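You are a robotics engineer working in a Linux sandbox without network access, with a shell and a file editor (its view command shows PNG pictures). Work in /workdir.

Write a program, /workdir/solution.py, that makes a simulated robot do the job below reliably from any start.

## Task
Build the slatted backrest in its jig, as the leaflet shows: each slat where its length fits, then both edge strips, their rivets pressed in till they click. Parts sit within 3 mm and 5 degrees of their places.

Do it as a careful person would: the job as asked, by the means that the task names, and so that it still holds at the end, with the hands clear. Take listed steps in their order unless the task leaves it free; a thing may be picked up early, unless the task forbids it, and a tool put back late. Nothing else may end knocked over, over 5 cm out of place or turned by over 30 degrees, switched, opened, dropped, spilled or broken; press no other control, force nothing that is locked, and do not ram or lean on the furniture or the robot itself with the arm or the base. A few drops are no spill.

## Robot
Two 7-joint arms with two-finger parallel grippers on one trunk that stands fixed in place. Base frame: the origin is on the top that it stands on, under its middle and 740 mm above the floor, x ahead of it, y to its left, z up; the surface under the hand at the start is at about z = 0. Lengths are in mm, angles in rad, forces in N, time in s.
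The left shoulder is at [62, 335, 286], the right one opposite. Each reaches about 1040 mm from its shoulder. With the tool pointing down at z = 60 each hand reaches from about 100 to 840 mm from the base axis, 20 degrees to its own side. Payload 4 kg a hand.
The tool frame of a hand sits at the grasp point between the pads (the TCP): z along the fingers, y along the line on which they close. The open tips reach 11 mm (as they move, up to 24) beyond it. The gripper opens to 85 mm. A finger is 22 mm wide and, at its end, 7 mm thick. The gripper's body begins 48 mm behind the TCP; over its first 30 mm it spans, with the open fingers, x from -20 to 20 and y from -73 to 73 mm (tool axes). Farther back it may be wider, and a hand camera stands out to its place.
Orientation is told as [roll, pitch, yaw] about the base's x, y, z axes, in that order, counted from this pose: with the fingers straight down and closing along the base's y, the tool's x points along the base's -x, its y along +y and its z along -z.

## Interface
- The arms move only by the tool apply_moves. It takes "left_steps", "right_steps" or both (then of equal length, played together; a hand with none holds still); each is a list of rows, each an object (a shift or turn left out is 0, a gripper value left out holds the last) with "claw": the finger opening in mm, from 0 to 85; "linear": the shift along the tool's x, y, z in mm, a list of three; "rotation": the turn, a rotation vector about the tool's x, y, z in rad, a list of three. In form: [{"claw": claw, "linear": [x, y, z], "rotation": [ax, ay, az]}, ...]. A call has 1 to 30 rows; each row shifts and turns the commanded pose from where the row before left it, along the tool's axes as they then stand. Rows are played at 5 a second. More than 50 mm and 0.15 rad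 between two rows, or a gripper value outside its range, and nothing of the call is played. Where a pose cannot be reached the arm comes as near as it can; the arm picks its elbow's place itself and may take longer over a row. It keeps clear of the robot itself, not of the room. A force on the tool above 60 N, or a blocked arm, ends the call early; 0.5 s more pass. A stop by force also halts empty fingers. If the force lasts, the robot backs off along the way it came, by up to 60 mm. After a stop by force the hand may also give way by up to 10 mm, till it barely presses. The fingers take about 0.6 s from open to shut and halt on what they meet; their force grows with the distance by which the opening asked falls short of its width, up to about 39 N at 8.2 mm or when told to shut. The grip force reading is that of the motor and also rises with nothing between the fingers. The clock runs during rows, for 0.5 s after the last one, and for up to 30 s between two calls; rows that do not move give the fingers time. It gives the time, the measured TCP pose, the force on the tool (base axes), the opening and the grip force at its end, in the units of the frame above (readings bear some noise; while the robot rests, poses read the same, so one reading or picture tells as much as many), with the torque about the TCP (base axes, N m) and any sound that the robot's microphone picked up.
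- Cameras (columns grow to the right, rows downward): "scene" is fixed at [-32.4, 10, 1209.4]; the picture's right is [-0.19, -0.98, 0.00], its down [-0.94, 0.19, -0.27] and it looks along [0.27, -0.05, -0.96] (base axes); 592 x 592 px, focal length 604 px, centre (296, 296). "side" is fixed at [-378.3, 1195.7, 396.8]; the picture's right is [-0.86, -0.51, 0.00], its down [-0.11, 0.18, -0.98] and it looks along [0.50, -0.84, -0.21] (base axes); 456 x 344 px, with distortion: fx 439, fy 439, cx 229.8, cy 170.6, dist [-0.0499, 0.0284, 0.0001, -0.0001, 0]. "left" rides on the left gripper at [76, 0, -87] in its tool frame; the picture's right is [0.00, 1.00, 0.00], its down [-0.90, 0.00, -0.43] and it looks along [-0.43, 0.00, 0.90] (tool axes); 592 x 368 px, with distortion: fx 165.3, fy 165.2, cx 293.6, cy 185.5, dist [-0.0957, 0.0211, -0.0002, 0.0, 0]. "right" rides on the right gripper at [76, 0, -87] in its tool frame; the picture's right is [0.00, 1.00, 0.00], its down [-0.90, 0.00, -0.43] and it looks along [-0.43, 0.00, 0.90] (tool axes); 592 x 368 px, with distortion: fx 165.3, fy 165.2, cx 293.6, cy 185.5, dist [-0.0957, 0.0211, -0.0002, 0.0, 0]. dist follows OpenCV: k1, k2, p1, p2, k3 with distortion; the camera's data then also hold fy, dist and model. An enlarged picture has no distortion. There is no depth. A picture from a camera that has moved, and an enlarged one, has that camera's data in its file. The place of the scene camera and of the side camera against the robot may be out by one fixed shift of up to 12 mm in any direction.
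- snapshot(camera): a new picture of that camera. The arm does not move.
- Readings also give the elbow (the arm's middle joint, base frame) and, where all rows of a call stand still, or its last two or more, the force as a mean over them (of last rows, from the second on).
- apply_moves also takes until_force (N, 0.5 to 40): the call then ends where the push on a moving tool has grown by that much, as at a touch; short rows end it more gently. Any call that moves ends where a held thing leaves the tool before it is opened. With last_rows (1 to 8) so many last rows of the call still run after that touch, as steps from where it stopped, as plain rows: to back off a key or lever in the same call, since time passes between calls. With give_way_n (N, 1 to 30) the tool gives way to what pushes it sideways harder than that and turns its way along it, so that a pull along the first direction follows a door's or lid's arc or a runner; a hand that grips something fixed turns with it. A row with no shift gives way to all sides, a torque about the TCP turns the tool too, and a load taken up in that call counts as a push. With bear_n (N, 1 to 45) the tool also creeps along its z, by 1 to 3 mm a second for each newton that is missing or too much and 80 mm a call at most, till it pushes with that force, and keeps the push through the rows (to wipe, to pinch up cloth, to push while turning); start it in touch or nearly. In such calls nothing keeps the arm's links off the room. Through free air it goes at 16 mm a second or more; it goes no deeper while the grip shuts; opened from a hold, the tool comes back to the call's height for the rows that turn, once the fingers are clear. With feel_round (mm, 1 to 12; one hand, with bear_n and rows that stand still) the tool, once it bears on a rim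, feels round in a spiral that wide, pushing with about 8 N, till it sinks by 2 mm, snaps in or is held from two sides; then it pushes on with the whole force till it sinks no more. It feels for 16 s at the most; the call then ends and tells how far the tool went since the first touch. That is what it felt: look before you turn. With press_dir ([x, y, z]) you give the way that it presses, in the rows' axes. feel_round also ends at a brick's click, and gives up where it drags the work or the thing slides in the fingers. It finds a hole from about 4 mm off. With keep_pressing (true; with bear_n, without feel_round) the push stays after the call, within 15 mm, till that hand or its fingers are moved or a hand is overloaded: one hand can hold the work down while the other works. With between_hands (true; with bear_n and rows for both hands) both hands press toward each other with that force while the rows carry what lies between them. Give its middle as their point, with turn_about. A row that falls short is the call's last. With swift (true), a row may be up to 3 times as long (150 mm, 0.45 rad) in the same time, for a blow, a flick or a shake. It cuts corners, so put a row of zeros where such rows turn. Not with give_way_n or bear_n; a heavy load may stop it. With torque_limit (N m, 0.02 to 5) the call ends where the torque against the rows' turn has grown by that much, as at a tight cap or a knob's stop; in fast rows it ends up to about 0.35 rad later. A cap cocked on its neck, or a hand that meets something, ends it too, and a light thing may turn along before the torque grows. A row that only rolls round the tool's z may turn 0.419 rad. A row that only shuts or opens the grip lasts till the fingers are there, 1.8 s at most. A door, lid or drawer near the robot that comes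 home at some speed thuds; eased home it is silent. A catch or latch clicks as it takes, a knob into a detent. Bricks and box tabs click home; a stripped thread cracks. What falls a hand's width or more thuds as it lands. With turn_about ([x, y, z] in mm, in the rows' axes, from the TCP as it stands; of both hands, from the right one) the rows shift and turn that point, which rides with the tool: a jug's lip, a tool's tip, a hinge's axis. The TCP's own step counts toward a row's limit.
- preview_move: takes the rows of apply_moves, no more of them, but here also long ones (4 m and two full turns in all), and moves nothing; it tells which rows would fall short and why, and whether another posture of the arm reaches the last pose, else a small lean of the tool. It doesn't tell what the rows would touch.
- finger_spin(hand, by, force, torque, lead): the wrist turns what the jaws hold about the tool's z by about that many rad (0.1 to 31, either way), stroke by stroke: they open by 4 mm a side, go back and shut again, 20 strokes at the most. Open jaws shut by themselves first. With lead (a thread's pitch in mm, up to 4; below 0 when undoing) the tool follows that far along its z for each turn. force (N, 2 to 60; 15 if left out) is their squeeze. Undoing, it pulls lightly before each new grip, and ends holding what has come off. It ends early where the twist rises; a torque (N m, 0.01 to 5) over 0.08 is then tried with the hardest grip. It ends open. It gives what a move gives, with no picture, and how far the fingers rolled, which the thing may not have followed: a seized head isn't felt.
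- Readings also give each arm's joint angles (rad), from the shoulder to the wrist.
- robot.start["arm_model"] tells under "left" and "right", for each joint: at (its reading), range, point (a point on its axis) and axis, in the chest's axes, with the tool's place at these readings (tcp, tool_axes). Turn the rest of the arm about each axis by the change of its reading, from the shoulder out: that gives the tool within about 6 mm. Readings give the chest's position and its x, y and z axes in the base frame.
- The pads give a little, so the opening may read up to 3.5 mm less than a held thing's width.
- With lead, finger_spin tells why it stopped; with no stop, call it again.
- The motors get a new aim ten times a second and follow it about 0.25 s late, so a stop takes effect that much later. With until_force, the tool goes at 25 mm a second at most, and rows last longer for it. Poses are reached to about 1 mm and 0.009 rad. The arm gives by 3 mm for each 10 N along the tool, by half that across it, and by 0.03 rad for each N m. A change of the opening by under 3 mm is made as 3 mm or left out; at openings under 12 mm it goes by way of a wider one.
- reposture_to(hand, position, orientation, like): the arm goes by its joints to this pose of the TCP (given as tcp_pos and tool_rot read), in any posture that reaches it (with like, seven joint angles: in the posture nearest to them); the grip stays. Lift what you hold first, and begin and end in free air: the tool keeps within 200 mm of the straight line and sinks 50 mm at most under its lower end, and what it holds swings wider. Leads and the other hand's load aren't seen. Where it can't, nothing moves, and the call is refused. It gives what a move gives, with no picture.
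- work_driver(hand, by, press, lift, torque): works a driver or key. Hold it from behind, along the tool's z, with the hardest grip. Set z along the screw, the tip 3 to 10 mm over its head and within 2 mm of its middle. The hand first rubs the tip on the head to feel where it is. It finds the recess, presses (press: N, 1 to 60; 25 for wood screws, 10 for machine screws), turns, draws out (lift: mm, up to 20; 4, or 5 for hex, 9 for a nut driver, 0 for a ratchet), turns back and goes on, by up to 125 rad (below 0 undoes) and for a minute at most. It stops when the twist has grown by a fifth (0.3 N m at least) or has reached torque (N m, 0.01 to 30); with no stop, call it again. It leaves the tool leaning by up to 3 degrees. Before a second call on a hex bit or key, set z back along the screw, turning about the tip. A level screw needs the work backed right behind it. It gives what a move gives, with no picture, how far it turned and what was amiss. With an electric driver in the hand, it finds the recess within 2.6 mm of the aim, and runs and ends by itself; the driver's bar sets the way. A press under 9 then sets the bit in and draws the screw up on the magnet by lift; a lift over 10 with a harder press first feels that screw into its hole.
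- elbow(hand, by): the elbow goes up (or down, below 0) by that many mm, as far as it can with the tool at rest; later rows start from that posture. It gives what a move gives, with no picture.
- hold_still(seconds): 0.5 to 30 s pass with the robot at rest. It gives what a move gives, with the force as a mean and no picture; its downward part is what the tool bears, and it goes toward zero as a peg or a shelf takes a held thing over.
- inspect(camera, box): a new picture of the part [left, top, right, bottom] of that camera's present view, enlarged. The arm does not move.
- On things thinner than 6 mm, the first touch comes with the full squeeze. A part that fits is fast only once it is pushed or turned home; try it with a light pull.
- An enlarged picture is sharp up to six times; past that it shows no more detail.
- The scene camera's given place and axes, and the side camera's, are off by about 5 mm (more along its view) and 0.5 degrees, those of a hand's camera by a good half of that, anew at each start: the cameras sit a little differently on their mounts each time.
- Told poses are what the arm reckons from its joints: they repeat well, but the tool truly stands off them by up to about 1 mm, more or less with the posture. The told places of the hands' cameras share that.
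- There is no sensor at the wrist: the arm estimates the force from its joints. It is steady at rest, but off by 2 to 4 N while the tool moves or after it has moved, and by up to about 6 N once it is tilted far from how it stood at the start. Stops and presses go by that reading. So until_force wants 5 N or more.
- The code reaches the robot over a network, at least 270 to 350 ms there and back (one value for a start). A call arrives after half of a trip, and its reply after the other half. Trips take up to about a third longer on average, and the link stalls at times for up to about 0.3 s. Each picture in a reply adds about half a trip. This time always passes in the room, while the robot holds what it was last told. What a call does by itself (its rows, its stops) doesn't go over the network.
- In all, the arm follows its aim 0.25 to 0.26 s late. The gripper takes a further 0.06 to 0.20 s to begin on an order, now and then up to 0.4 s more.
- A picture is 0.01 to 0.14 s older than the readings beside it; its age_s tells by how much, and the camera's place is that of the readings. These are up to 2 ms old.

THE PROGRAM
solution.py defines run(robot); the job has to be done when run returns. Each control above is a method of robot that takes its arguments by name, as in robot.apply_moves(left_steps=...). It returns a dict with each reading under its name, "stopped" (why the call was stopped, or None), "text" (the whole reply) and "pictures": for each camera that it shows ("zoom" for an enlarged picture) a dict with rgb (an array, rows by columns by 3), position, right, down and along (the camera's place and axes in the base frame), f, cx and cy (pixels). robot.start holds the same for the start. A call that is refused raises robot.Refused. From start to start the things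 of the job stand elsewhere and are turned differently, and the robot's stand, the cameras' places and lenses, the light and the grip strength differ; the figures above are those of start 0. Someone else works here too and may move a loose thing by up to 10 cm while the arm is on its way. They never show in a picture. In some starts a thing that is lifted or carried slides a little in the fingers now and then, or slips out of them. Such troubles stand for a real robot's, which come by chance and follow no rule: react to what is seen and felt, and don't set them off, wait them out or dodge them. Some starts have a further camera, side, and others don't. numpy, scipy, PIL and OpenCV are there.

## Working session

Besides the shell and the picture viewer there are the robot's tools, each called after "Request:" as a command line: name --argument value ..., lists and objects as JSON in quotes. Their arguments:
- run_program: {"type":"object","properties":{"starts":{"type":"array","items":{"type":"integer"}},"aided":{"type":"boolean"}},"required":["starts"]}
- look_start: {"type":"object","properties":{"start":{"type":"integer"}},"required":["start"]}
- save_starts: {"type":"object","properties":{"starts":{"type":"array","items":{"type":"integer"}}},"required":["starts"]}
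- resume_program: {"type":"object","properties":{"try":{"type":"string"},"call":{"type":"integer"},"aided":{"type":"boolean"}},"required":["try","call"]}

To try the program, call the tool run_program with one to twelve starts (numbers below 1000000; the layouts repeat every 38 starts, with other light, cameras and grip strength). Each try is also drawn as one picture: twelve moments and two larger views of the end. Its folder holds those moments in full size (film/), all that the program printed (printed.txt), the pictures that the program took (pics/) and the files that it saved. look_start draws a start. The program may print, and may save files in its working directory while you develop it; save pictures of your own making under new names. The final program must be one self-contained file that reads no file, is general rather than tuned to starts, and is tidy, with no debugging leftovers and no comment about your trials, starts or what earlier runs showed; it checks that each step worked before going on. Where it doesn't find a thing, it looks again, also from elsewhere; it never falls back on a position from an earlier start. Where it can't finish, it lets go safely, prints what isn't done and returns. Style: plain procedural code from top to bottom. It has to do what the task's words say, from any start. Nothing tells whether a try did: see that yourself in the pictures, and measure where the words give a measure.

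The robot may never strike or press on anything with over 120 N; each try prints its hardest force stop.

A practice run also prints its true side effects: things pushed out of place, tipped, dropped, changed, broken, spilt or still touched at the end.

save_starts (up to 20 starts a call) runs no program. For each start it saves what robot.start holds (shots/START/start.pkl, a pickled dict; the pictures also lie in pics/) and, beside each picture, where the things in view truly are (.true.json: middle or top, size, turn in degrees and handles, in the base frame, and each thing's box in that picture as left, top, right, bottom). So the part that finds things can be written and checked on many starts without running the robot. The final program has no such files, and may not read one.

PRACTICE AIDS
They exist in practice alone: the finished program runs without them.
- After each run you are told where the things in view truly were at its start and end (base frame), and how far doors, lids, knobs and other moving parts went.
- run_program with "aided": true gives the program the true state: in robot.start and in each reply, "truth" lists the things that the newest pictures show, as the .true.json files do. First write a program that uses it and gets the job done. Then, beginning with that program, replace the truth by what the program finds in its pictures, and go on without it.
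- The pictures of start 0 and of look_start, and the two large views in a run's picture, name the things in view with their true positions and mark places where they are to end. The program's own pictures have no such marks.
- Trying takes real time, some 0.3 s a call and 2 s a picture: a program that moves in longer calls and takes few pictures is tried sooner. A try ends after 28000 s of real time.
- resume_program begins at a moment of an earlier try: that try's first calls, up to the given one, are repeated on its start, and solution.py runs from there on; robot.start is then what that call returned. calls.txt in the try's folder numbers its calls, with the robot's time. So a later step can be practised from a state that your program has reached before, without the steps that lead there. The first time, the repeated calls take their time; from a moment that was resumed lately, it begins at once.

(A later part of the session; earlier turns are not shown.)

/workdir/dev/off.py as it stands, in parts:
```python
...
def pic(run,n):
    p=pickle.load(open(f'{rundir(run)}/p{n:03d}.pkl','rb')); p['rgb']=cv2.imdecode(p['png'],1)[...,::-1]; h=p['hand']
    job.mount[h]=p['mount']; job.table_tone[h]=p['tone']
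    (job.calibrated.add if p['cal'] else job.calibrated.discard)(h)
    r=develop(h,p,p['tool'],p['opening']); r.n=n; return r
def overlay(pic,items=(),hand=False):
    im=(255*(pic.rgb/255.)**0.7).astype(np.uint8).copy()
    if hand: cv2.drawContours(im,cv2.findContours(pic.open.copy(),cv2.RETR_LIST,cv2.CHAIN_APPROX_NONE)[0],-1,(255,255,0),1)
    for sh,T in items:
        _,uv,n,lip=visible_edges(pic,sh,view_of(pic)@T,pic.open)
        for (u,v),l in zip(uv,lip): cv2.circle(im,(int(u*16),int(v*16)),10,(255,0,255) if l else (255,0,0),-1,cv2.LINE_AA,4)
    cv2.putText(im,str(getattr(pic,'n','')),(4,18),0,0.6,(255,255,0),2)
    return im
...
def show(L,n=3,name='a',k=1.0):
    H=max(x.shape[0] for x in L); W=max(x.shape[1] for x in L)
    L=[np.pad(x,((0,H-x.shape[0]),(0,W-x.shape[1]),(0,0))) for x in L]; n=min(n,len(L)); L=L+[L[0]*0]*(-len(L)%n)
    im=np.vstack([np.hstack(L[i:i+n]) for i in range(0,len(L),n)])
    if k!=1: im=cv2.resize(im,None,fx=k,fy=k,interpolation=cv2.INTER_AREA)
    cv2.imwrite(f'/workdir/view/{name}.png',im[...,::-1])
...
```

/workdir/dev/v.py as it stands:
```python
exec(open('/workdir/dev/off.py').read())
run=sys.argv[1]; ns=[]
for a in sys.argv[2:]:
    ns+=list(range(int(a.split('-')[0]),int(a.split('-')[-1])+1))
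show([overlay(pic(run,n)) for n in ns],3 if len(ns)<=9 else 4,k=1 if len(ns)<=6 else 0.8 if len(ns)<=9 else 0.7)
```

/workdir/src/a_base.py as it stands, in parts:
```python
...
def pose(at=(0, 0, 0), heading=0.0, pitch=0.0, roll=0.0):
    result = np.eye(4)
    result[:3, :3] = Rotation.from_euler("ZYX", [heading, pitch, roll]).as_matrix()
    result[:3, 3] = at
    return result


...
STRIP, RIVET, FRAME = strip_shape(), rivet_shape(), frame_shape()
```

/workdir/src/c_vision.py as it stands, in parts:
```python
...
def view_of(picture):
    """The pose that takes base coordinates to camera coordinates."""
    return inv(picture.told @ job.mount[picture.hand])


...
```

View /workdir/view/a.png

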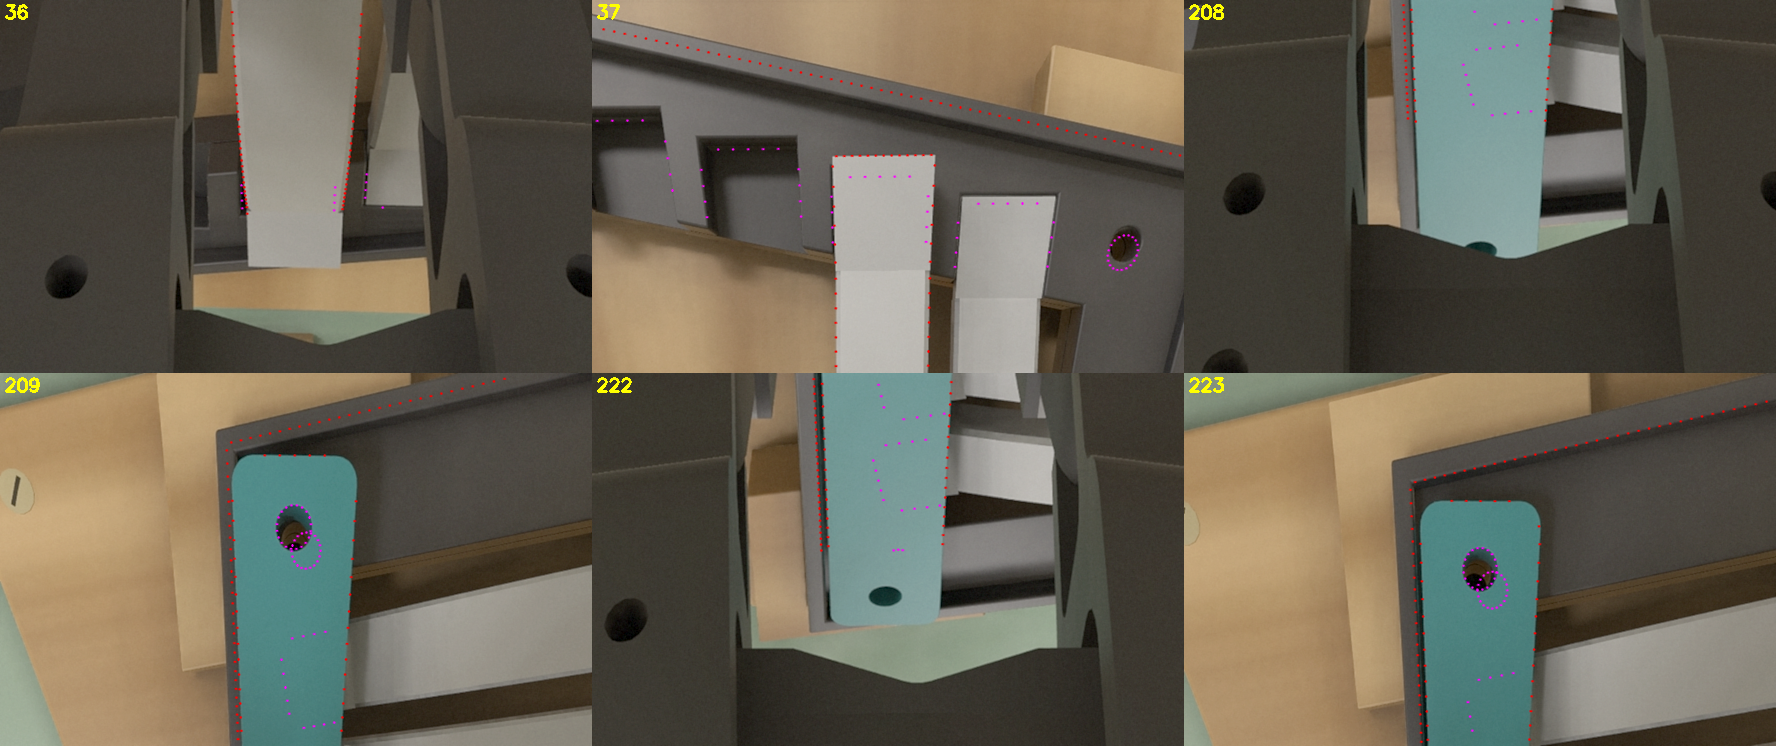

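```bash
cd /workdir && sed -n 508,520p runs/019_start0/calls.txt; grep -n 'stopped in row 1 (right hand): the force on the tool passed' runs/019_start0/log.txt | cut -c1-400; awk '/== rivet 1/,0' /tmp/l.txt | grep -v 'as was asked' | head -50; cat > /tmp/a.py <<'EOF'
exec(open('/workdir/dev/off.py').read())
for n,uvs in ((36,[(200,308),(325,345),(428,312)]),(222,[(200,276),(310,309),(430,276)])):
    p=pic('019_start0',n); C=inv(p.tool)@inv(view_of(p))
    for uv in uvs:
        r=C[:3,:3]@np.r_[(np.array(uv)-p.centre)/p.f,1]
        print(n,p.opening,[C[:3,3]+r*(x-C[0,3])/r[0] for x in (19,0,-19)])
show([overlay(pic('019_start0',n),hand=True) for n in (36,222,188,189,190,191)],3,k=0.8)
EOF
python /tmp/a.py
```

```text
508 708.5 s inspect
509 710.1 s apply_moves
510 714.8 s reposture_to
511 715.1 s inspect
512 715.6 s inspect
513 717.1 s apply_moves
514 718.1 s apply_moves
515 719.2 s apply_moves
516 721.4 s apply_moves
517 722.6 s apply_moves
518 724.1 s apply_moves
519 727.5 s reposture_to
520 727.9 s inspect
349:   reply 722.6 ['stops so far: 1, the hardest at 60 N', 'stopped in row 1 (right hand): the force on the tool passed its limit at 60 N (the readings are from after the stop); the commanded pose is now the measured one']
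== rivet 1 pic 268 call 722 t 965.0
 look right pic 268 [ 517.4   -60.6   109.9   -22.38   -0.23 -179.89] [ 0.53  0.71  0.    1.49 -0.01  0.94  0.93] cpu 0.2 t 968.5
 look right pic 269 [ 517.1  -146.1   110.1   -22.26   -0.23 -179.83] [ 0.38  0.64  0.01  1.63 -0.01  0.86  0.78] cpu 0.2 t 970.7
!! examine Setback: the part does not lie where it was seen pic 270 t 970.7
!!!! rivet 1 the part does not lie where it was seen pic 270 t 970.7
== rivet 1 pic 270 call 726 t 970.7
 look right pic 270 [511.2  -88.8  313.    -0.21   0.   179.83] [ 0.48  0.49  0.01  1.18 -0.01  1.46  0.5 ] cpu 0.2 t 974.8
 look right pic 271 [ 517.4  -240.4   313.    -22.38    0.11 -179.83] [ 0.19  0.38 -0.01  1.36  0.01  1.4   0.58] cpu 0.2 t 977.4
  part rivet [638.61 -85.04   6.95  89.89   0.     0.  ] 0.0 0.0
  part rivet [ 592.67 -139.91    6.95   19.89    0.      0.  ] 0.0 0.0
  part rivet [630.44  80.45   6.95  79.75   0.     0.  ] 0.0 0.0
  part rivet [ 254.96 -265.69   14.94   54.39    0.      0.  ] 0.0 0.0
  part rivet [ 225.94 -238.67    6.95  154.5     0.      0.  ] 0.0 0.0
  part rivet [ 305.5  -216.58   11.94   68.87    0.      0.  ] 0.0 0.0
  part rivet [ 243.76 -195.44   27.08  154.5     0.      0.  ] 0.0 0.0
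  part rivet [ 151.12 -260.      6.95   14.58    0.      0.  ] 0.0 0.0
 look right pic 272 [ 528.8  -108.4   109.3   -22.38    0.11 -179.89] [ 0.43  0.69  0.01  1.53 -0.    0.92  0.83] cpu 0.2 t 980.5
 look right pic 273 [ 529.2  -195.    110.2   -22.38    0.11 -179.71] [ 0.27  0.64  0.01  1.65 -0.    0.86  0.67] cpu 0.2 t 982.7
!! examine Setback: the part does not lie where it was seen pic 274 t 982.7
!!!! rivet 1 the part does not lie where it was seen pic 274 t 982.7
== rivet 1 pic 274 call 734 t 982.7
 look right pic 274 [ 522.9  -137.2   312.9    -0.09   -0.11  180.  ] [ 0.39  0.47 -0.    1.23 -0.    1.44  0.39] cpu 0.2 t 986.8
 look right pic 275 [ 529.   -289.    312.6   -22.78    0.   -179.71] [ 0.09  0.39 -0.01  1.35  0.01  1.4   0.48] cpu 0.2 t 989.3
  part rivet [ 594.29 -141.46    6.95   43.18    0.      0.  ] 0.0 0.0
  part rivet [638.61 -85.04   6.95  89.89   0.     0.  ] 0.0 0.0
  part rivet [630.44  80.45   6.95  79.75   0.     0.  ] 0.0 0.0
  part rivet [ 254.96 -265.69   14.94   54.39    0.      0.  ] 0.0 0.0
  part rivet [ 225.94 -238.67    6.95  154.5     0.      0.  ] 0.0 0.0
  part rivet [ 305.5  -216.58   11.94   68.87    0.      0.  ] 0.0 0.0
  part rivet [ 243.76 -195.44   27.08  154.5     0.      0.  ] 0.0 0.0
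  part rivet [ 151.12 -260.      6.95   14.58    0.      0.  ] 0.0 0.0
 look right pic 276 [ 532.9  -107.5   109.9    -0.03   -0.17  179.83] [ 0.44  0.7  -0.01  1.51 -0.    0.93  0.44] cpu 0.2 t 992.6
  plan right [array([ 439., -150.,  220.,   16.,    0.,  180.]), array([508., -47., 110.,  22.,   0., 180.])] 0.1
 look right pic 277 [508.4  -46.4  109.8   22.44   0.   180.  ] [ 0.56  0.72  0.01  1.48 -0.01  0.94  0.18] cpu 0.2 t 997.3
!! examine Setback: the part does not lie where it was seen pic 278 t 997.3
!!!! rivet 1 the part does not lie where it was seen pic 278 t 997.3
== rivet 1 pic 278 call 743 t 997.3
  plan right [array([508., -46., 180.,  22.,   0., 180.]), array([ 568., -107.,  313.,   22.,    0.,  180.])] 0.1
 look right pic 278 [ 568.   -107.4   313.2    22.32   -0.11 -179.89] [ 0.41  0.61  0.    0.99 -0.    1.54  0.02] cpu 0.2 t 1002.5
 look right pic 279 [ 562.5  -258.7   313.4     0.21   -0.11  180.  ] [ 0.14  0.48  0.    1.2  -0.    1.45  0.13] cpu 0.2 t 1004.9
  part rivet [ 594.29 -141.46    6.95   43.18    0.      0.  ] 0.0 0.0
  part rivet [630.44  80.45   6.95  79.75   0.     0.  ] 0.0 0.0
  part rivet [ 254.96 -265.69   14.94   54.39    0.      0.  ] 0.0 0.0
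  part rivet [ 225.94 -238.67    6.95  154.5     0.      0.  ] 0.0 0.0
  part rivet [ 305.5  -216.58   11.94   68.87    0.      0.  ] 0.0 0.0
  part rivet [ 243.76 -195.44   27.08  154.5     0.      0.  ] 0.0 0.0
  part rivet [ 151.12 -260.      6.95   14.58    0.      0.  ] 0.0 0.0
 look right pic 280 [ 254.3  -156.4   115.7   -45.07   -0.11  180.  ] [ 0.74  0.24 -0.02  2.37  0.    0.54  1.51] cpu 0.2 t 1010.6
 look right pic 281 [ 237.    -95.4   114.5   -22.32   -0.23 -179.89] [ 0.92  0.3   0.01  2.27 -0.01  0.57  1.32] cpu 0.2 t 1012.9
examined rivet [ 308.72 -218.53    7.6    56.84   17.25   -0.93] 0.79/1.00 cpu 1.0
36 20.0 [array([ 19.  ,  -7.07, -52.96]), array([  0.  ,  -8.62, -42.63]), array([-19.  , -10.17, -32.3 ])]
36 20.0 [array([ 19.  ,  -0.22, -54.83]), array([  0.  ,   0.63, -45.15]), array([-19.  ,   1.48, -35.47])]
36 20.0 [array([ 19.  ,   5.56, -53.21]), array([  0.  ,   8.43, -42.96]), array([-19.  ,  11.3 , -32.72])]
222 27.6 [array([ 19.  ,  -8.23, -53.22]), array([  0.  ,  -9.81, -42.91]), array([-19.  , -11.39, -32.6 ])]
222 27.6 [array([ 19.  ,  -2.17, -54.89]), array([  0.  ,  -1.6 , -45.17]), array([-19.  ,  -1.04, -35.45])]
222 27.6 [array([ 19.  ,   4.56, -53.26]), array([  0.  ,   7.5 , -42.96]), array([-19.  ,  10.44, -32.67])]
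```

View /workdir/view/a.png

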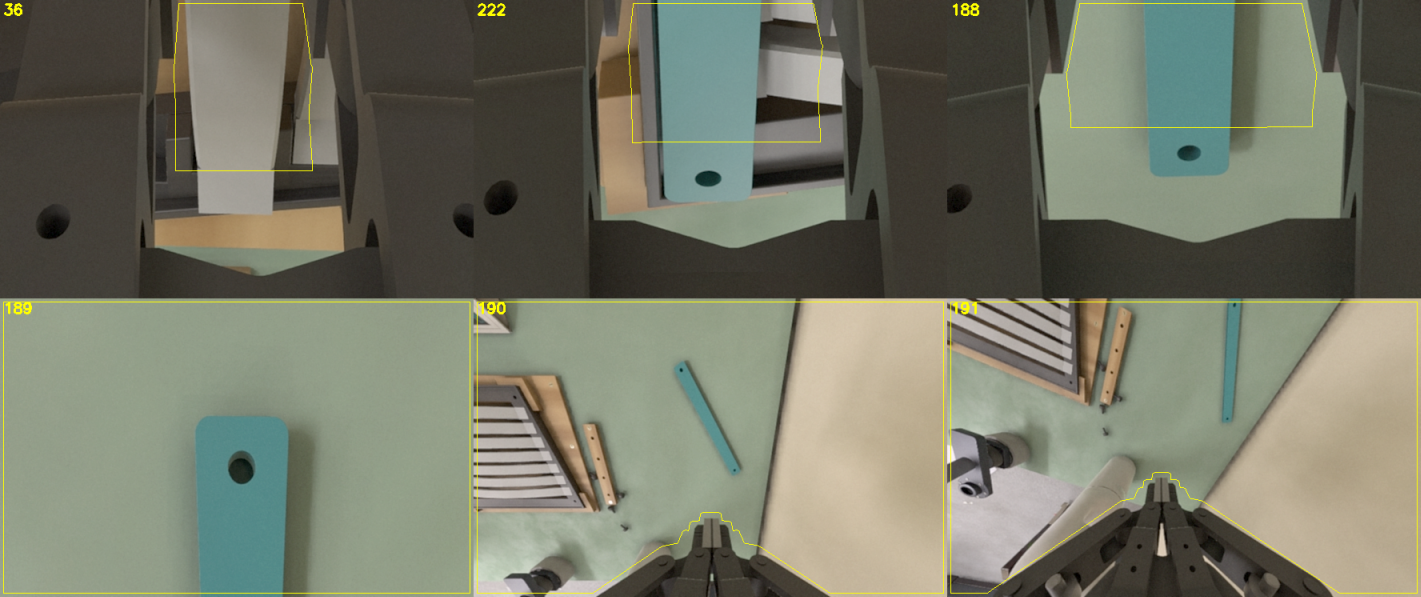

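```bash
cd /workdir && cat > /tmp/a.py <<'EOF'
exec(open('/workdir/dev/off.py').read())
T=pose((308.72,-218.53,7.6),*np.radians([56.84,17.25]))
show([overlay(pic('019_start0',n),[(RIVET,T)] if n>=280 else []) for n in (280,281,268,272)],2)
EOF
python /tmp/a.py; awk '/== rivet 1 pic 278/,0' /tmp/l.txt | grep 'examined'
```

```text
examined rivet [ 308.72 -218.53    7.6    56.84   17.25   -0.93] 0.79/1.00 cpu 1.0
examined rivet [ 308.71 -218.5     8.31   56.58   14.94   -0.95] 0.87/1.00 cpu 1.0
examined rivet [ 308.47 -218.36    8.29   54.65   15.31    1.3 ] 0.85/1.00 cpu 1.0
examined rivet [ 308.58 -218.31    8.75   54.92   16.58    1.43] 0.90/1.00 cpu 1.0
examined rivet [ 308.35 -218.53    7.38   54.22   14.77    1.16] 0.84/1.00 cpu 1.0
examined rivet [ 308.66 -218.62    7.74   56.6    16.34   -0.98] 0.81/1.00 cpu 1.0
examined rivet [ 308.52 -218.53    8.25   55.18   16.28    1.49] 0.87/1.00 cpu 1.0
examined rivet [ 308.34 -218.47    7.9    53.72   16.05    1.06] 0.85/1.00 cpu 1.1
examined rivet [ 308.28 -218.15    7.75   53.9    14.97    1.08] 0.84/1.00 cpu 1.0
examined rivet [ 308.24 -218.38    8.07   54.27   15.39    1.2 ] 0.86/1.00 cpu 1.0
examined rivet [ 308.29 -218.49    7.34   53.84   16.31    1.11] 0.80/1.00 cpu 1.0
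```

View /workdir/view/a.png

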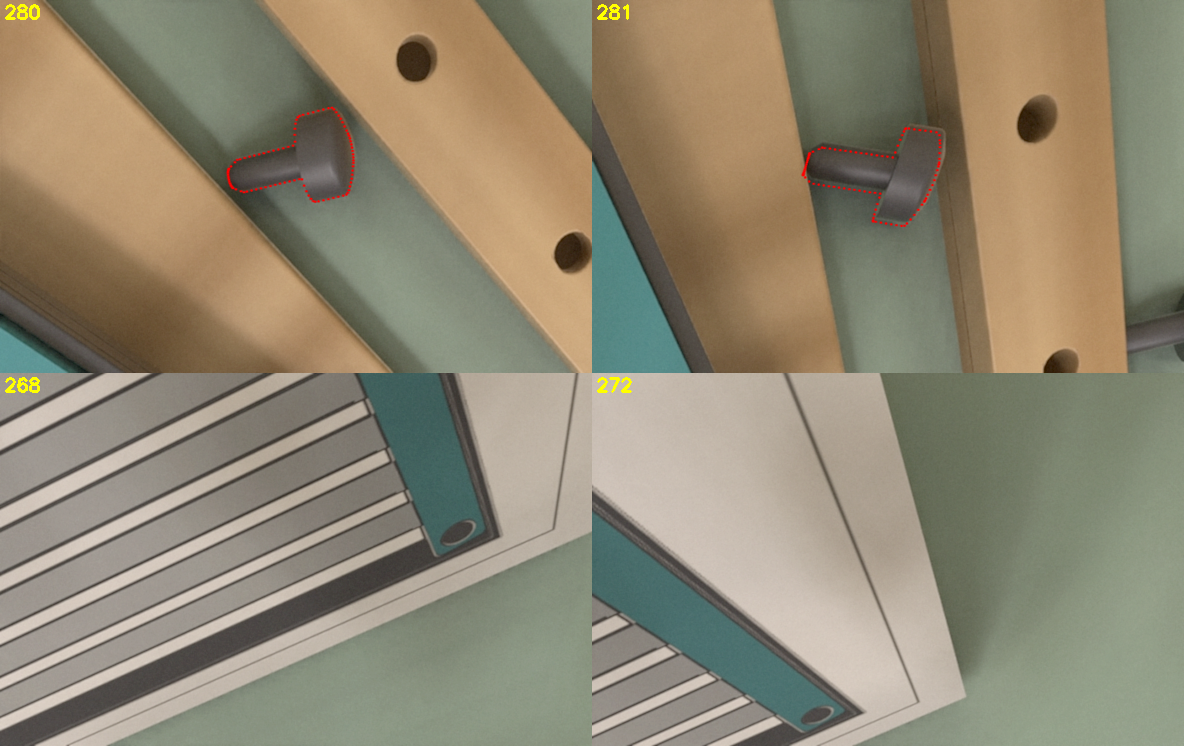

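```bash
cd /workdir && awk '/== slat 6/,0' runs/019_start2/log.txt | grep -v 'part rivet\|  look\| look \|part strip' | cut -c1-250 | head -40
```

```text
== slat 6 pic 205 call 546 t 716.3
  plan right [array([ 367., -341.,   87.,    0.,   -0.,  180.]), array([ 367., -341.,   62.,    0.,   -0.,  180.])] 0.1
    fit slat5 pics [205, 206] [ 355.07 -340.8     0.85 -179.85    0.08    0.14] moved [ 0.06 -0.4  -0.25  0.05 -0.16  0.02] 1.00/1.00
took slat5 right cost 0.2/0.2 [ 366.94 -341.09   46.02    0.09   -0.24  179.89] open 33 width 20.0 39.5 t 732.3
  plan right [array([274., -66., 115., -39.,   0., 180.]), array([ 305.,  -29.,   84.,  -90.,    0., -180.])] 0.1
   reply 740.4 ['stopped (right hand): the held thing left the tool; the commanded pose is now the measured one']
!! travel Setback: the part slipped out of the fingers pic 207 t 740.4
!!!! slat 6 the part slipped out of the fingers pic 207 t 740.4
== slat 6 pic 207 call 559 t 740.4
  part slat5 [295.43 -40.23  34.66  97.43   0.51 179.63] 0.96 0.75
  part slat6 [326.45 251.64   2.29   2.17   0.74  -2.48] 0.8 0.92
examined slat5 [ 295.93  -40.5    34.88   97.34    0.94 -178.31] 0.71/0.68 cpu 1.0
    fit slat5 pics [211, 212] [ 296.37  -39.9    34.82   97.64    0.96 -178.41] moved [ 0.53  0.51  0.04 -0.3  -0.02 -0.1 ] 1.00/1.00
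took slat5 right cost 3.7/3.7 [291.52 -11.31  34.78  97.34   0.   180.  ] open 24 width 20.0 38.2 t 771.0
  plan right [array([ 305.,  -94.,  115.,   88.,    0., -180.]), array([ 130.,   20.,   76.,   60.,   -9., -123.])] 0.1
set down right cost 10.5/10.5 [ 130.     20.     36.28   60.     -8.59 -122.7 ] open 0 [ 116.17   -5.42   31.39   60.88   -8.31 -121.13] cpu 0.8 t 785.1
== slat 6 pic 213 call 583 t 785.1
!! examine Setback: the part does not lie where it was seen pic 215 t 794.0
!!!! slat 6 the part does not lie where it was seen pic 215 t 794.0
== slat 6 pic 215 call 588 t 794.0
  part slat0 [ 115.36   45.41   31.96   59.31   -6.43 -178.26] 0.72 0.0
  part slat6 [329.69 255.42  -0.55   1.79   0.28  -2.22] 0.7 0.88
  part slat6 [327.79 257.39   1.43   1.67  -0.4    0.71] 0.93 0.96
  part slat6 [327.24 257.54   1.6    1.65  -0.12   0.11] 0.77 0.95
  part slat6 [  89.8    11.53   21.91   59.79    0.57 -179.32] 0.69 0.26
  plan left [array([325., 330., 340., -90.,   0., 180.]), array([440., 118., 340., -90.,   0., 180.])] 0.1
  part slat6 [327.68 256.85   1.38   1.65  -0.37   0.59] 0.87 0.65
!!!! slat 6 the part is nowhere to be seen pic 235 t 908.4
== slat 6 pic 235 call 632 t 908.4
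  part slat6 [327.7  257.3    1.06   1.65  -0.27   0.33] 0.93 0.96
  part slat6 [327.13 257.42   1.82   1.64  -0.1    0.03] 0.77 0.95
  part slat6 [  89.63   11.89   20.8    59.7     0.19 -179.35] 0.67 0.05
  plan left [array([325., 330., 340., -90.,   0., 180.]), array([440., 118., 340., -90.,   0., 180.])] 0.1
  part slat6 [328.39 256.92   0.8    1.63  -0.19   0.61] 0.94 1.0
!!!! slat 6 the part is nowhere to be seen pic 253 t 1010.8
== slat 6 pic 253 call 672 t 1010.8
  part slat6 [327.83 257.46   1.85   1.65  -0.2    0.61] 0.92 0.96
  part slat6 [327.03 257.37   1.76   1.65  -0.11   0.25] 0.78 0.95
  part slat6 [  89.79   11.59   21.83   59.65    0.07 -179.27] 0.68 0.05
  plan left [array([325., 330., 340., -90.,   0., 180.]), array([440., 118., 340., -90.,   0., 180.])] 0.1
```

View /workdir/runs/019_start2/film.png

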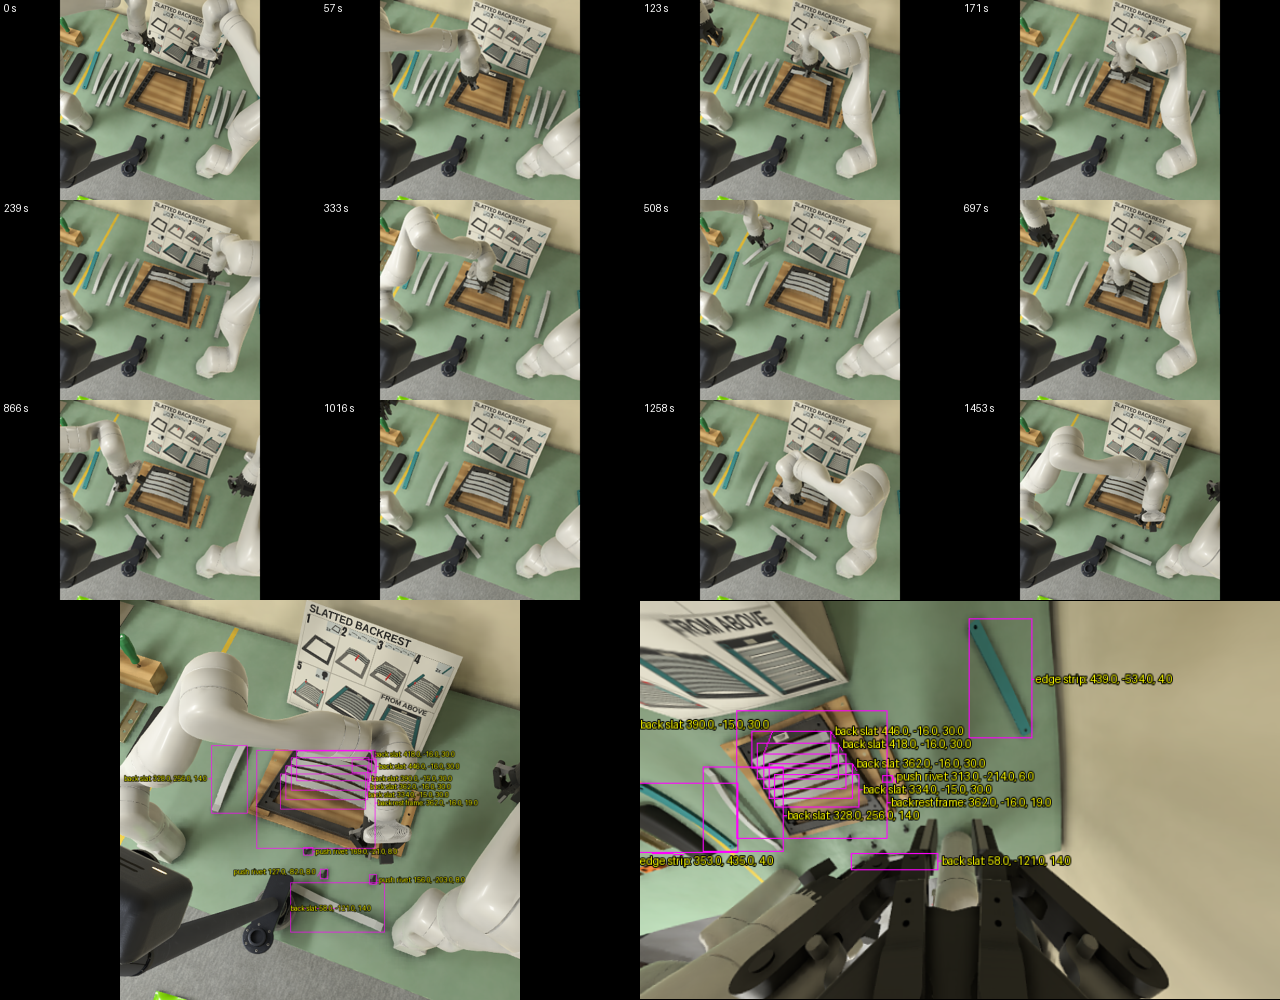

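```bash
cd /workdir && python dev/v.py 019_start2 207 209 211 213 214 215
```

```text
(no output)
```

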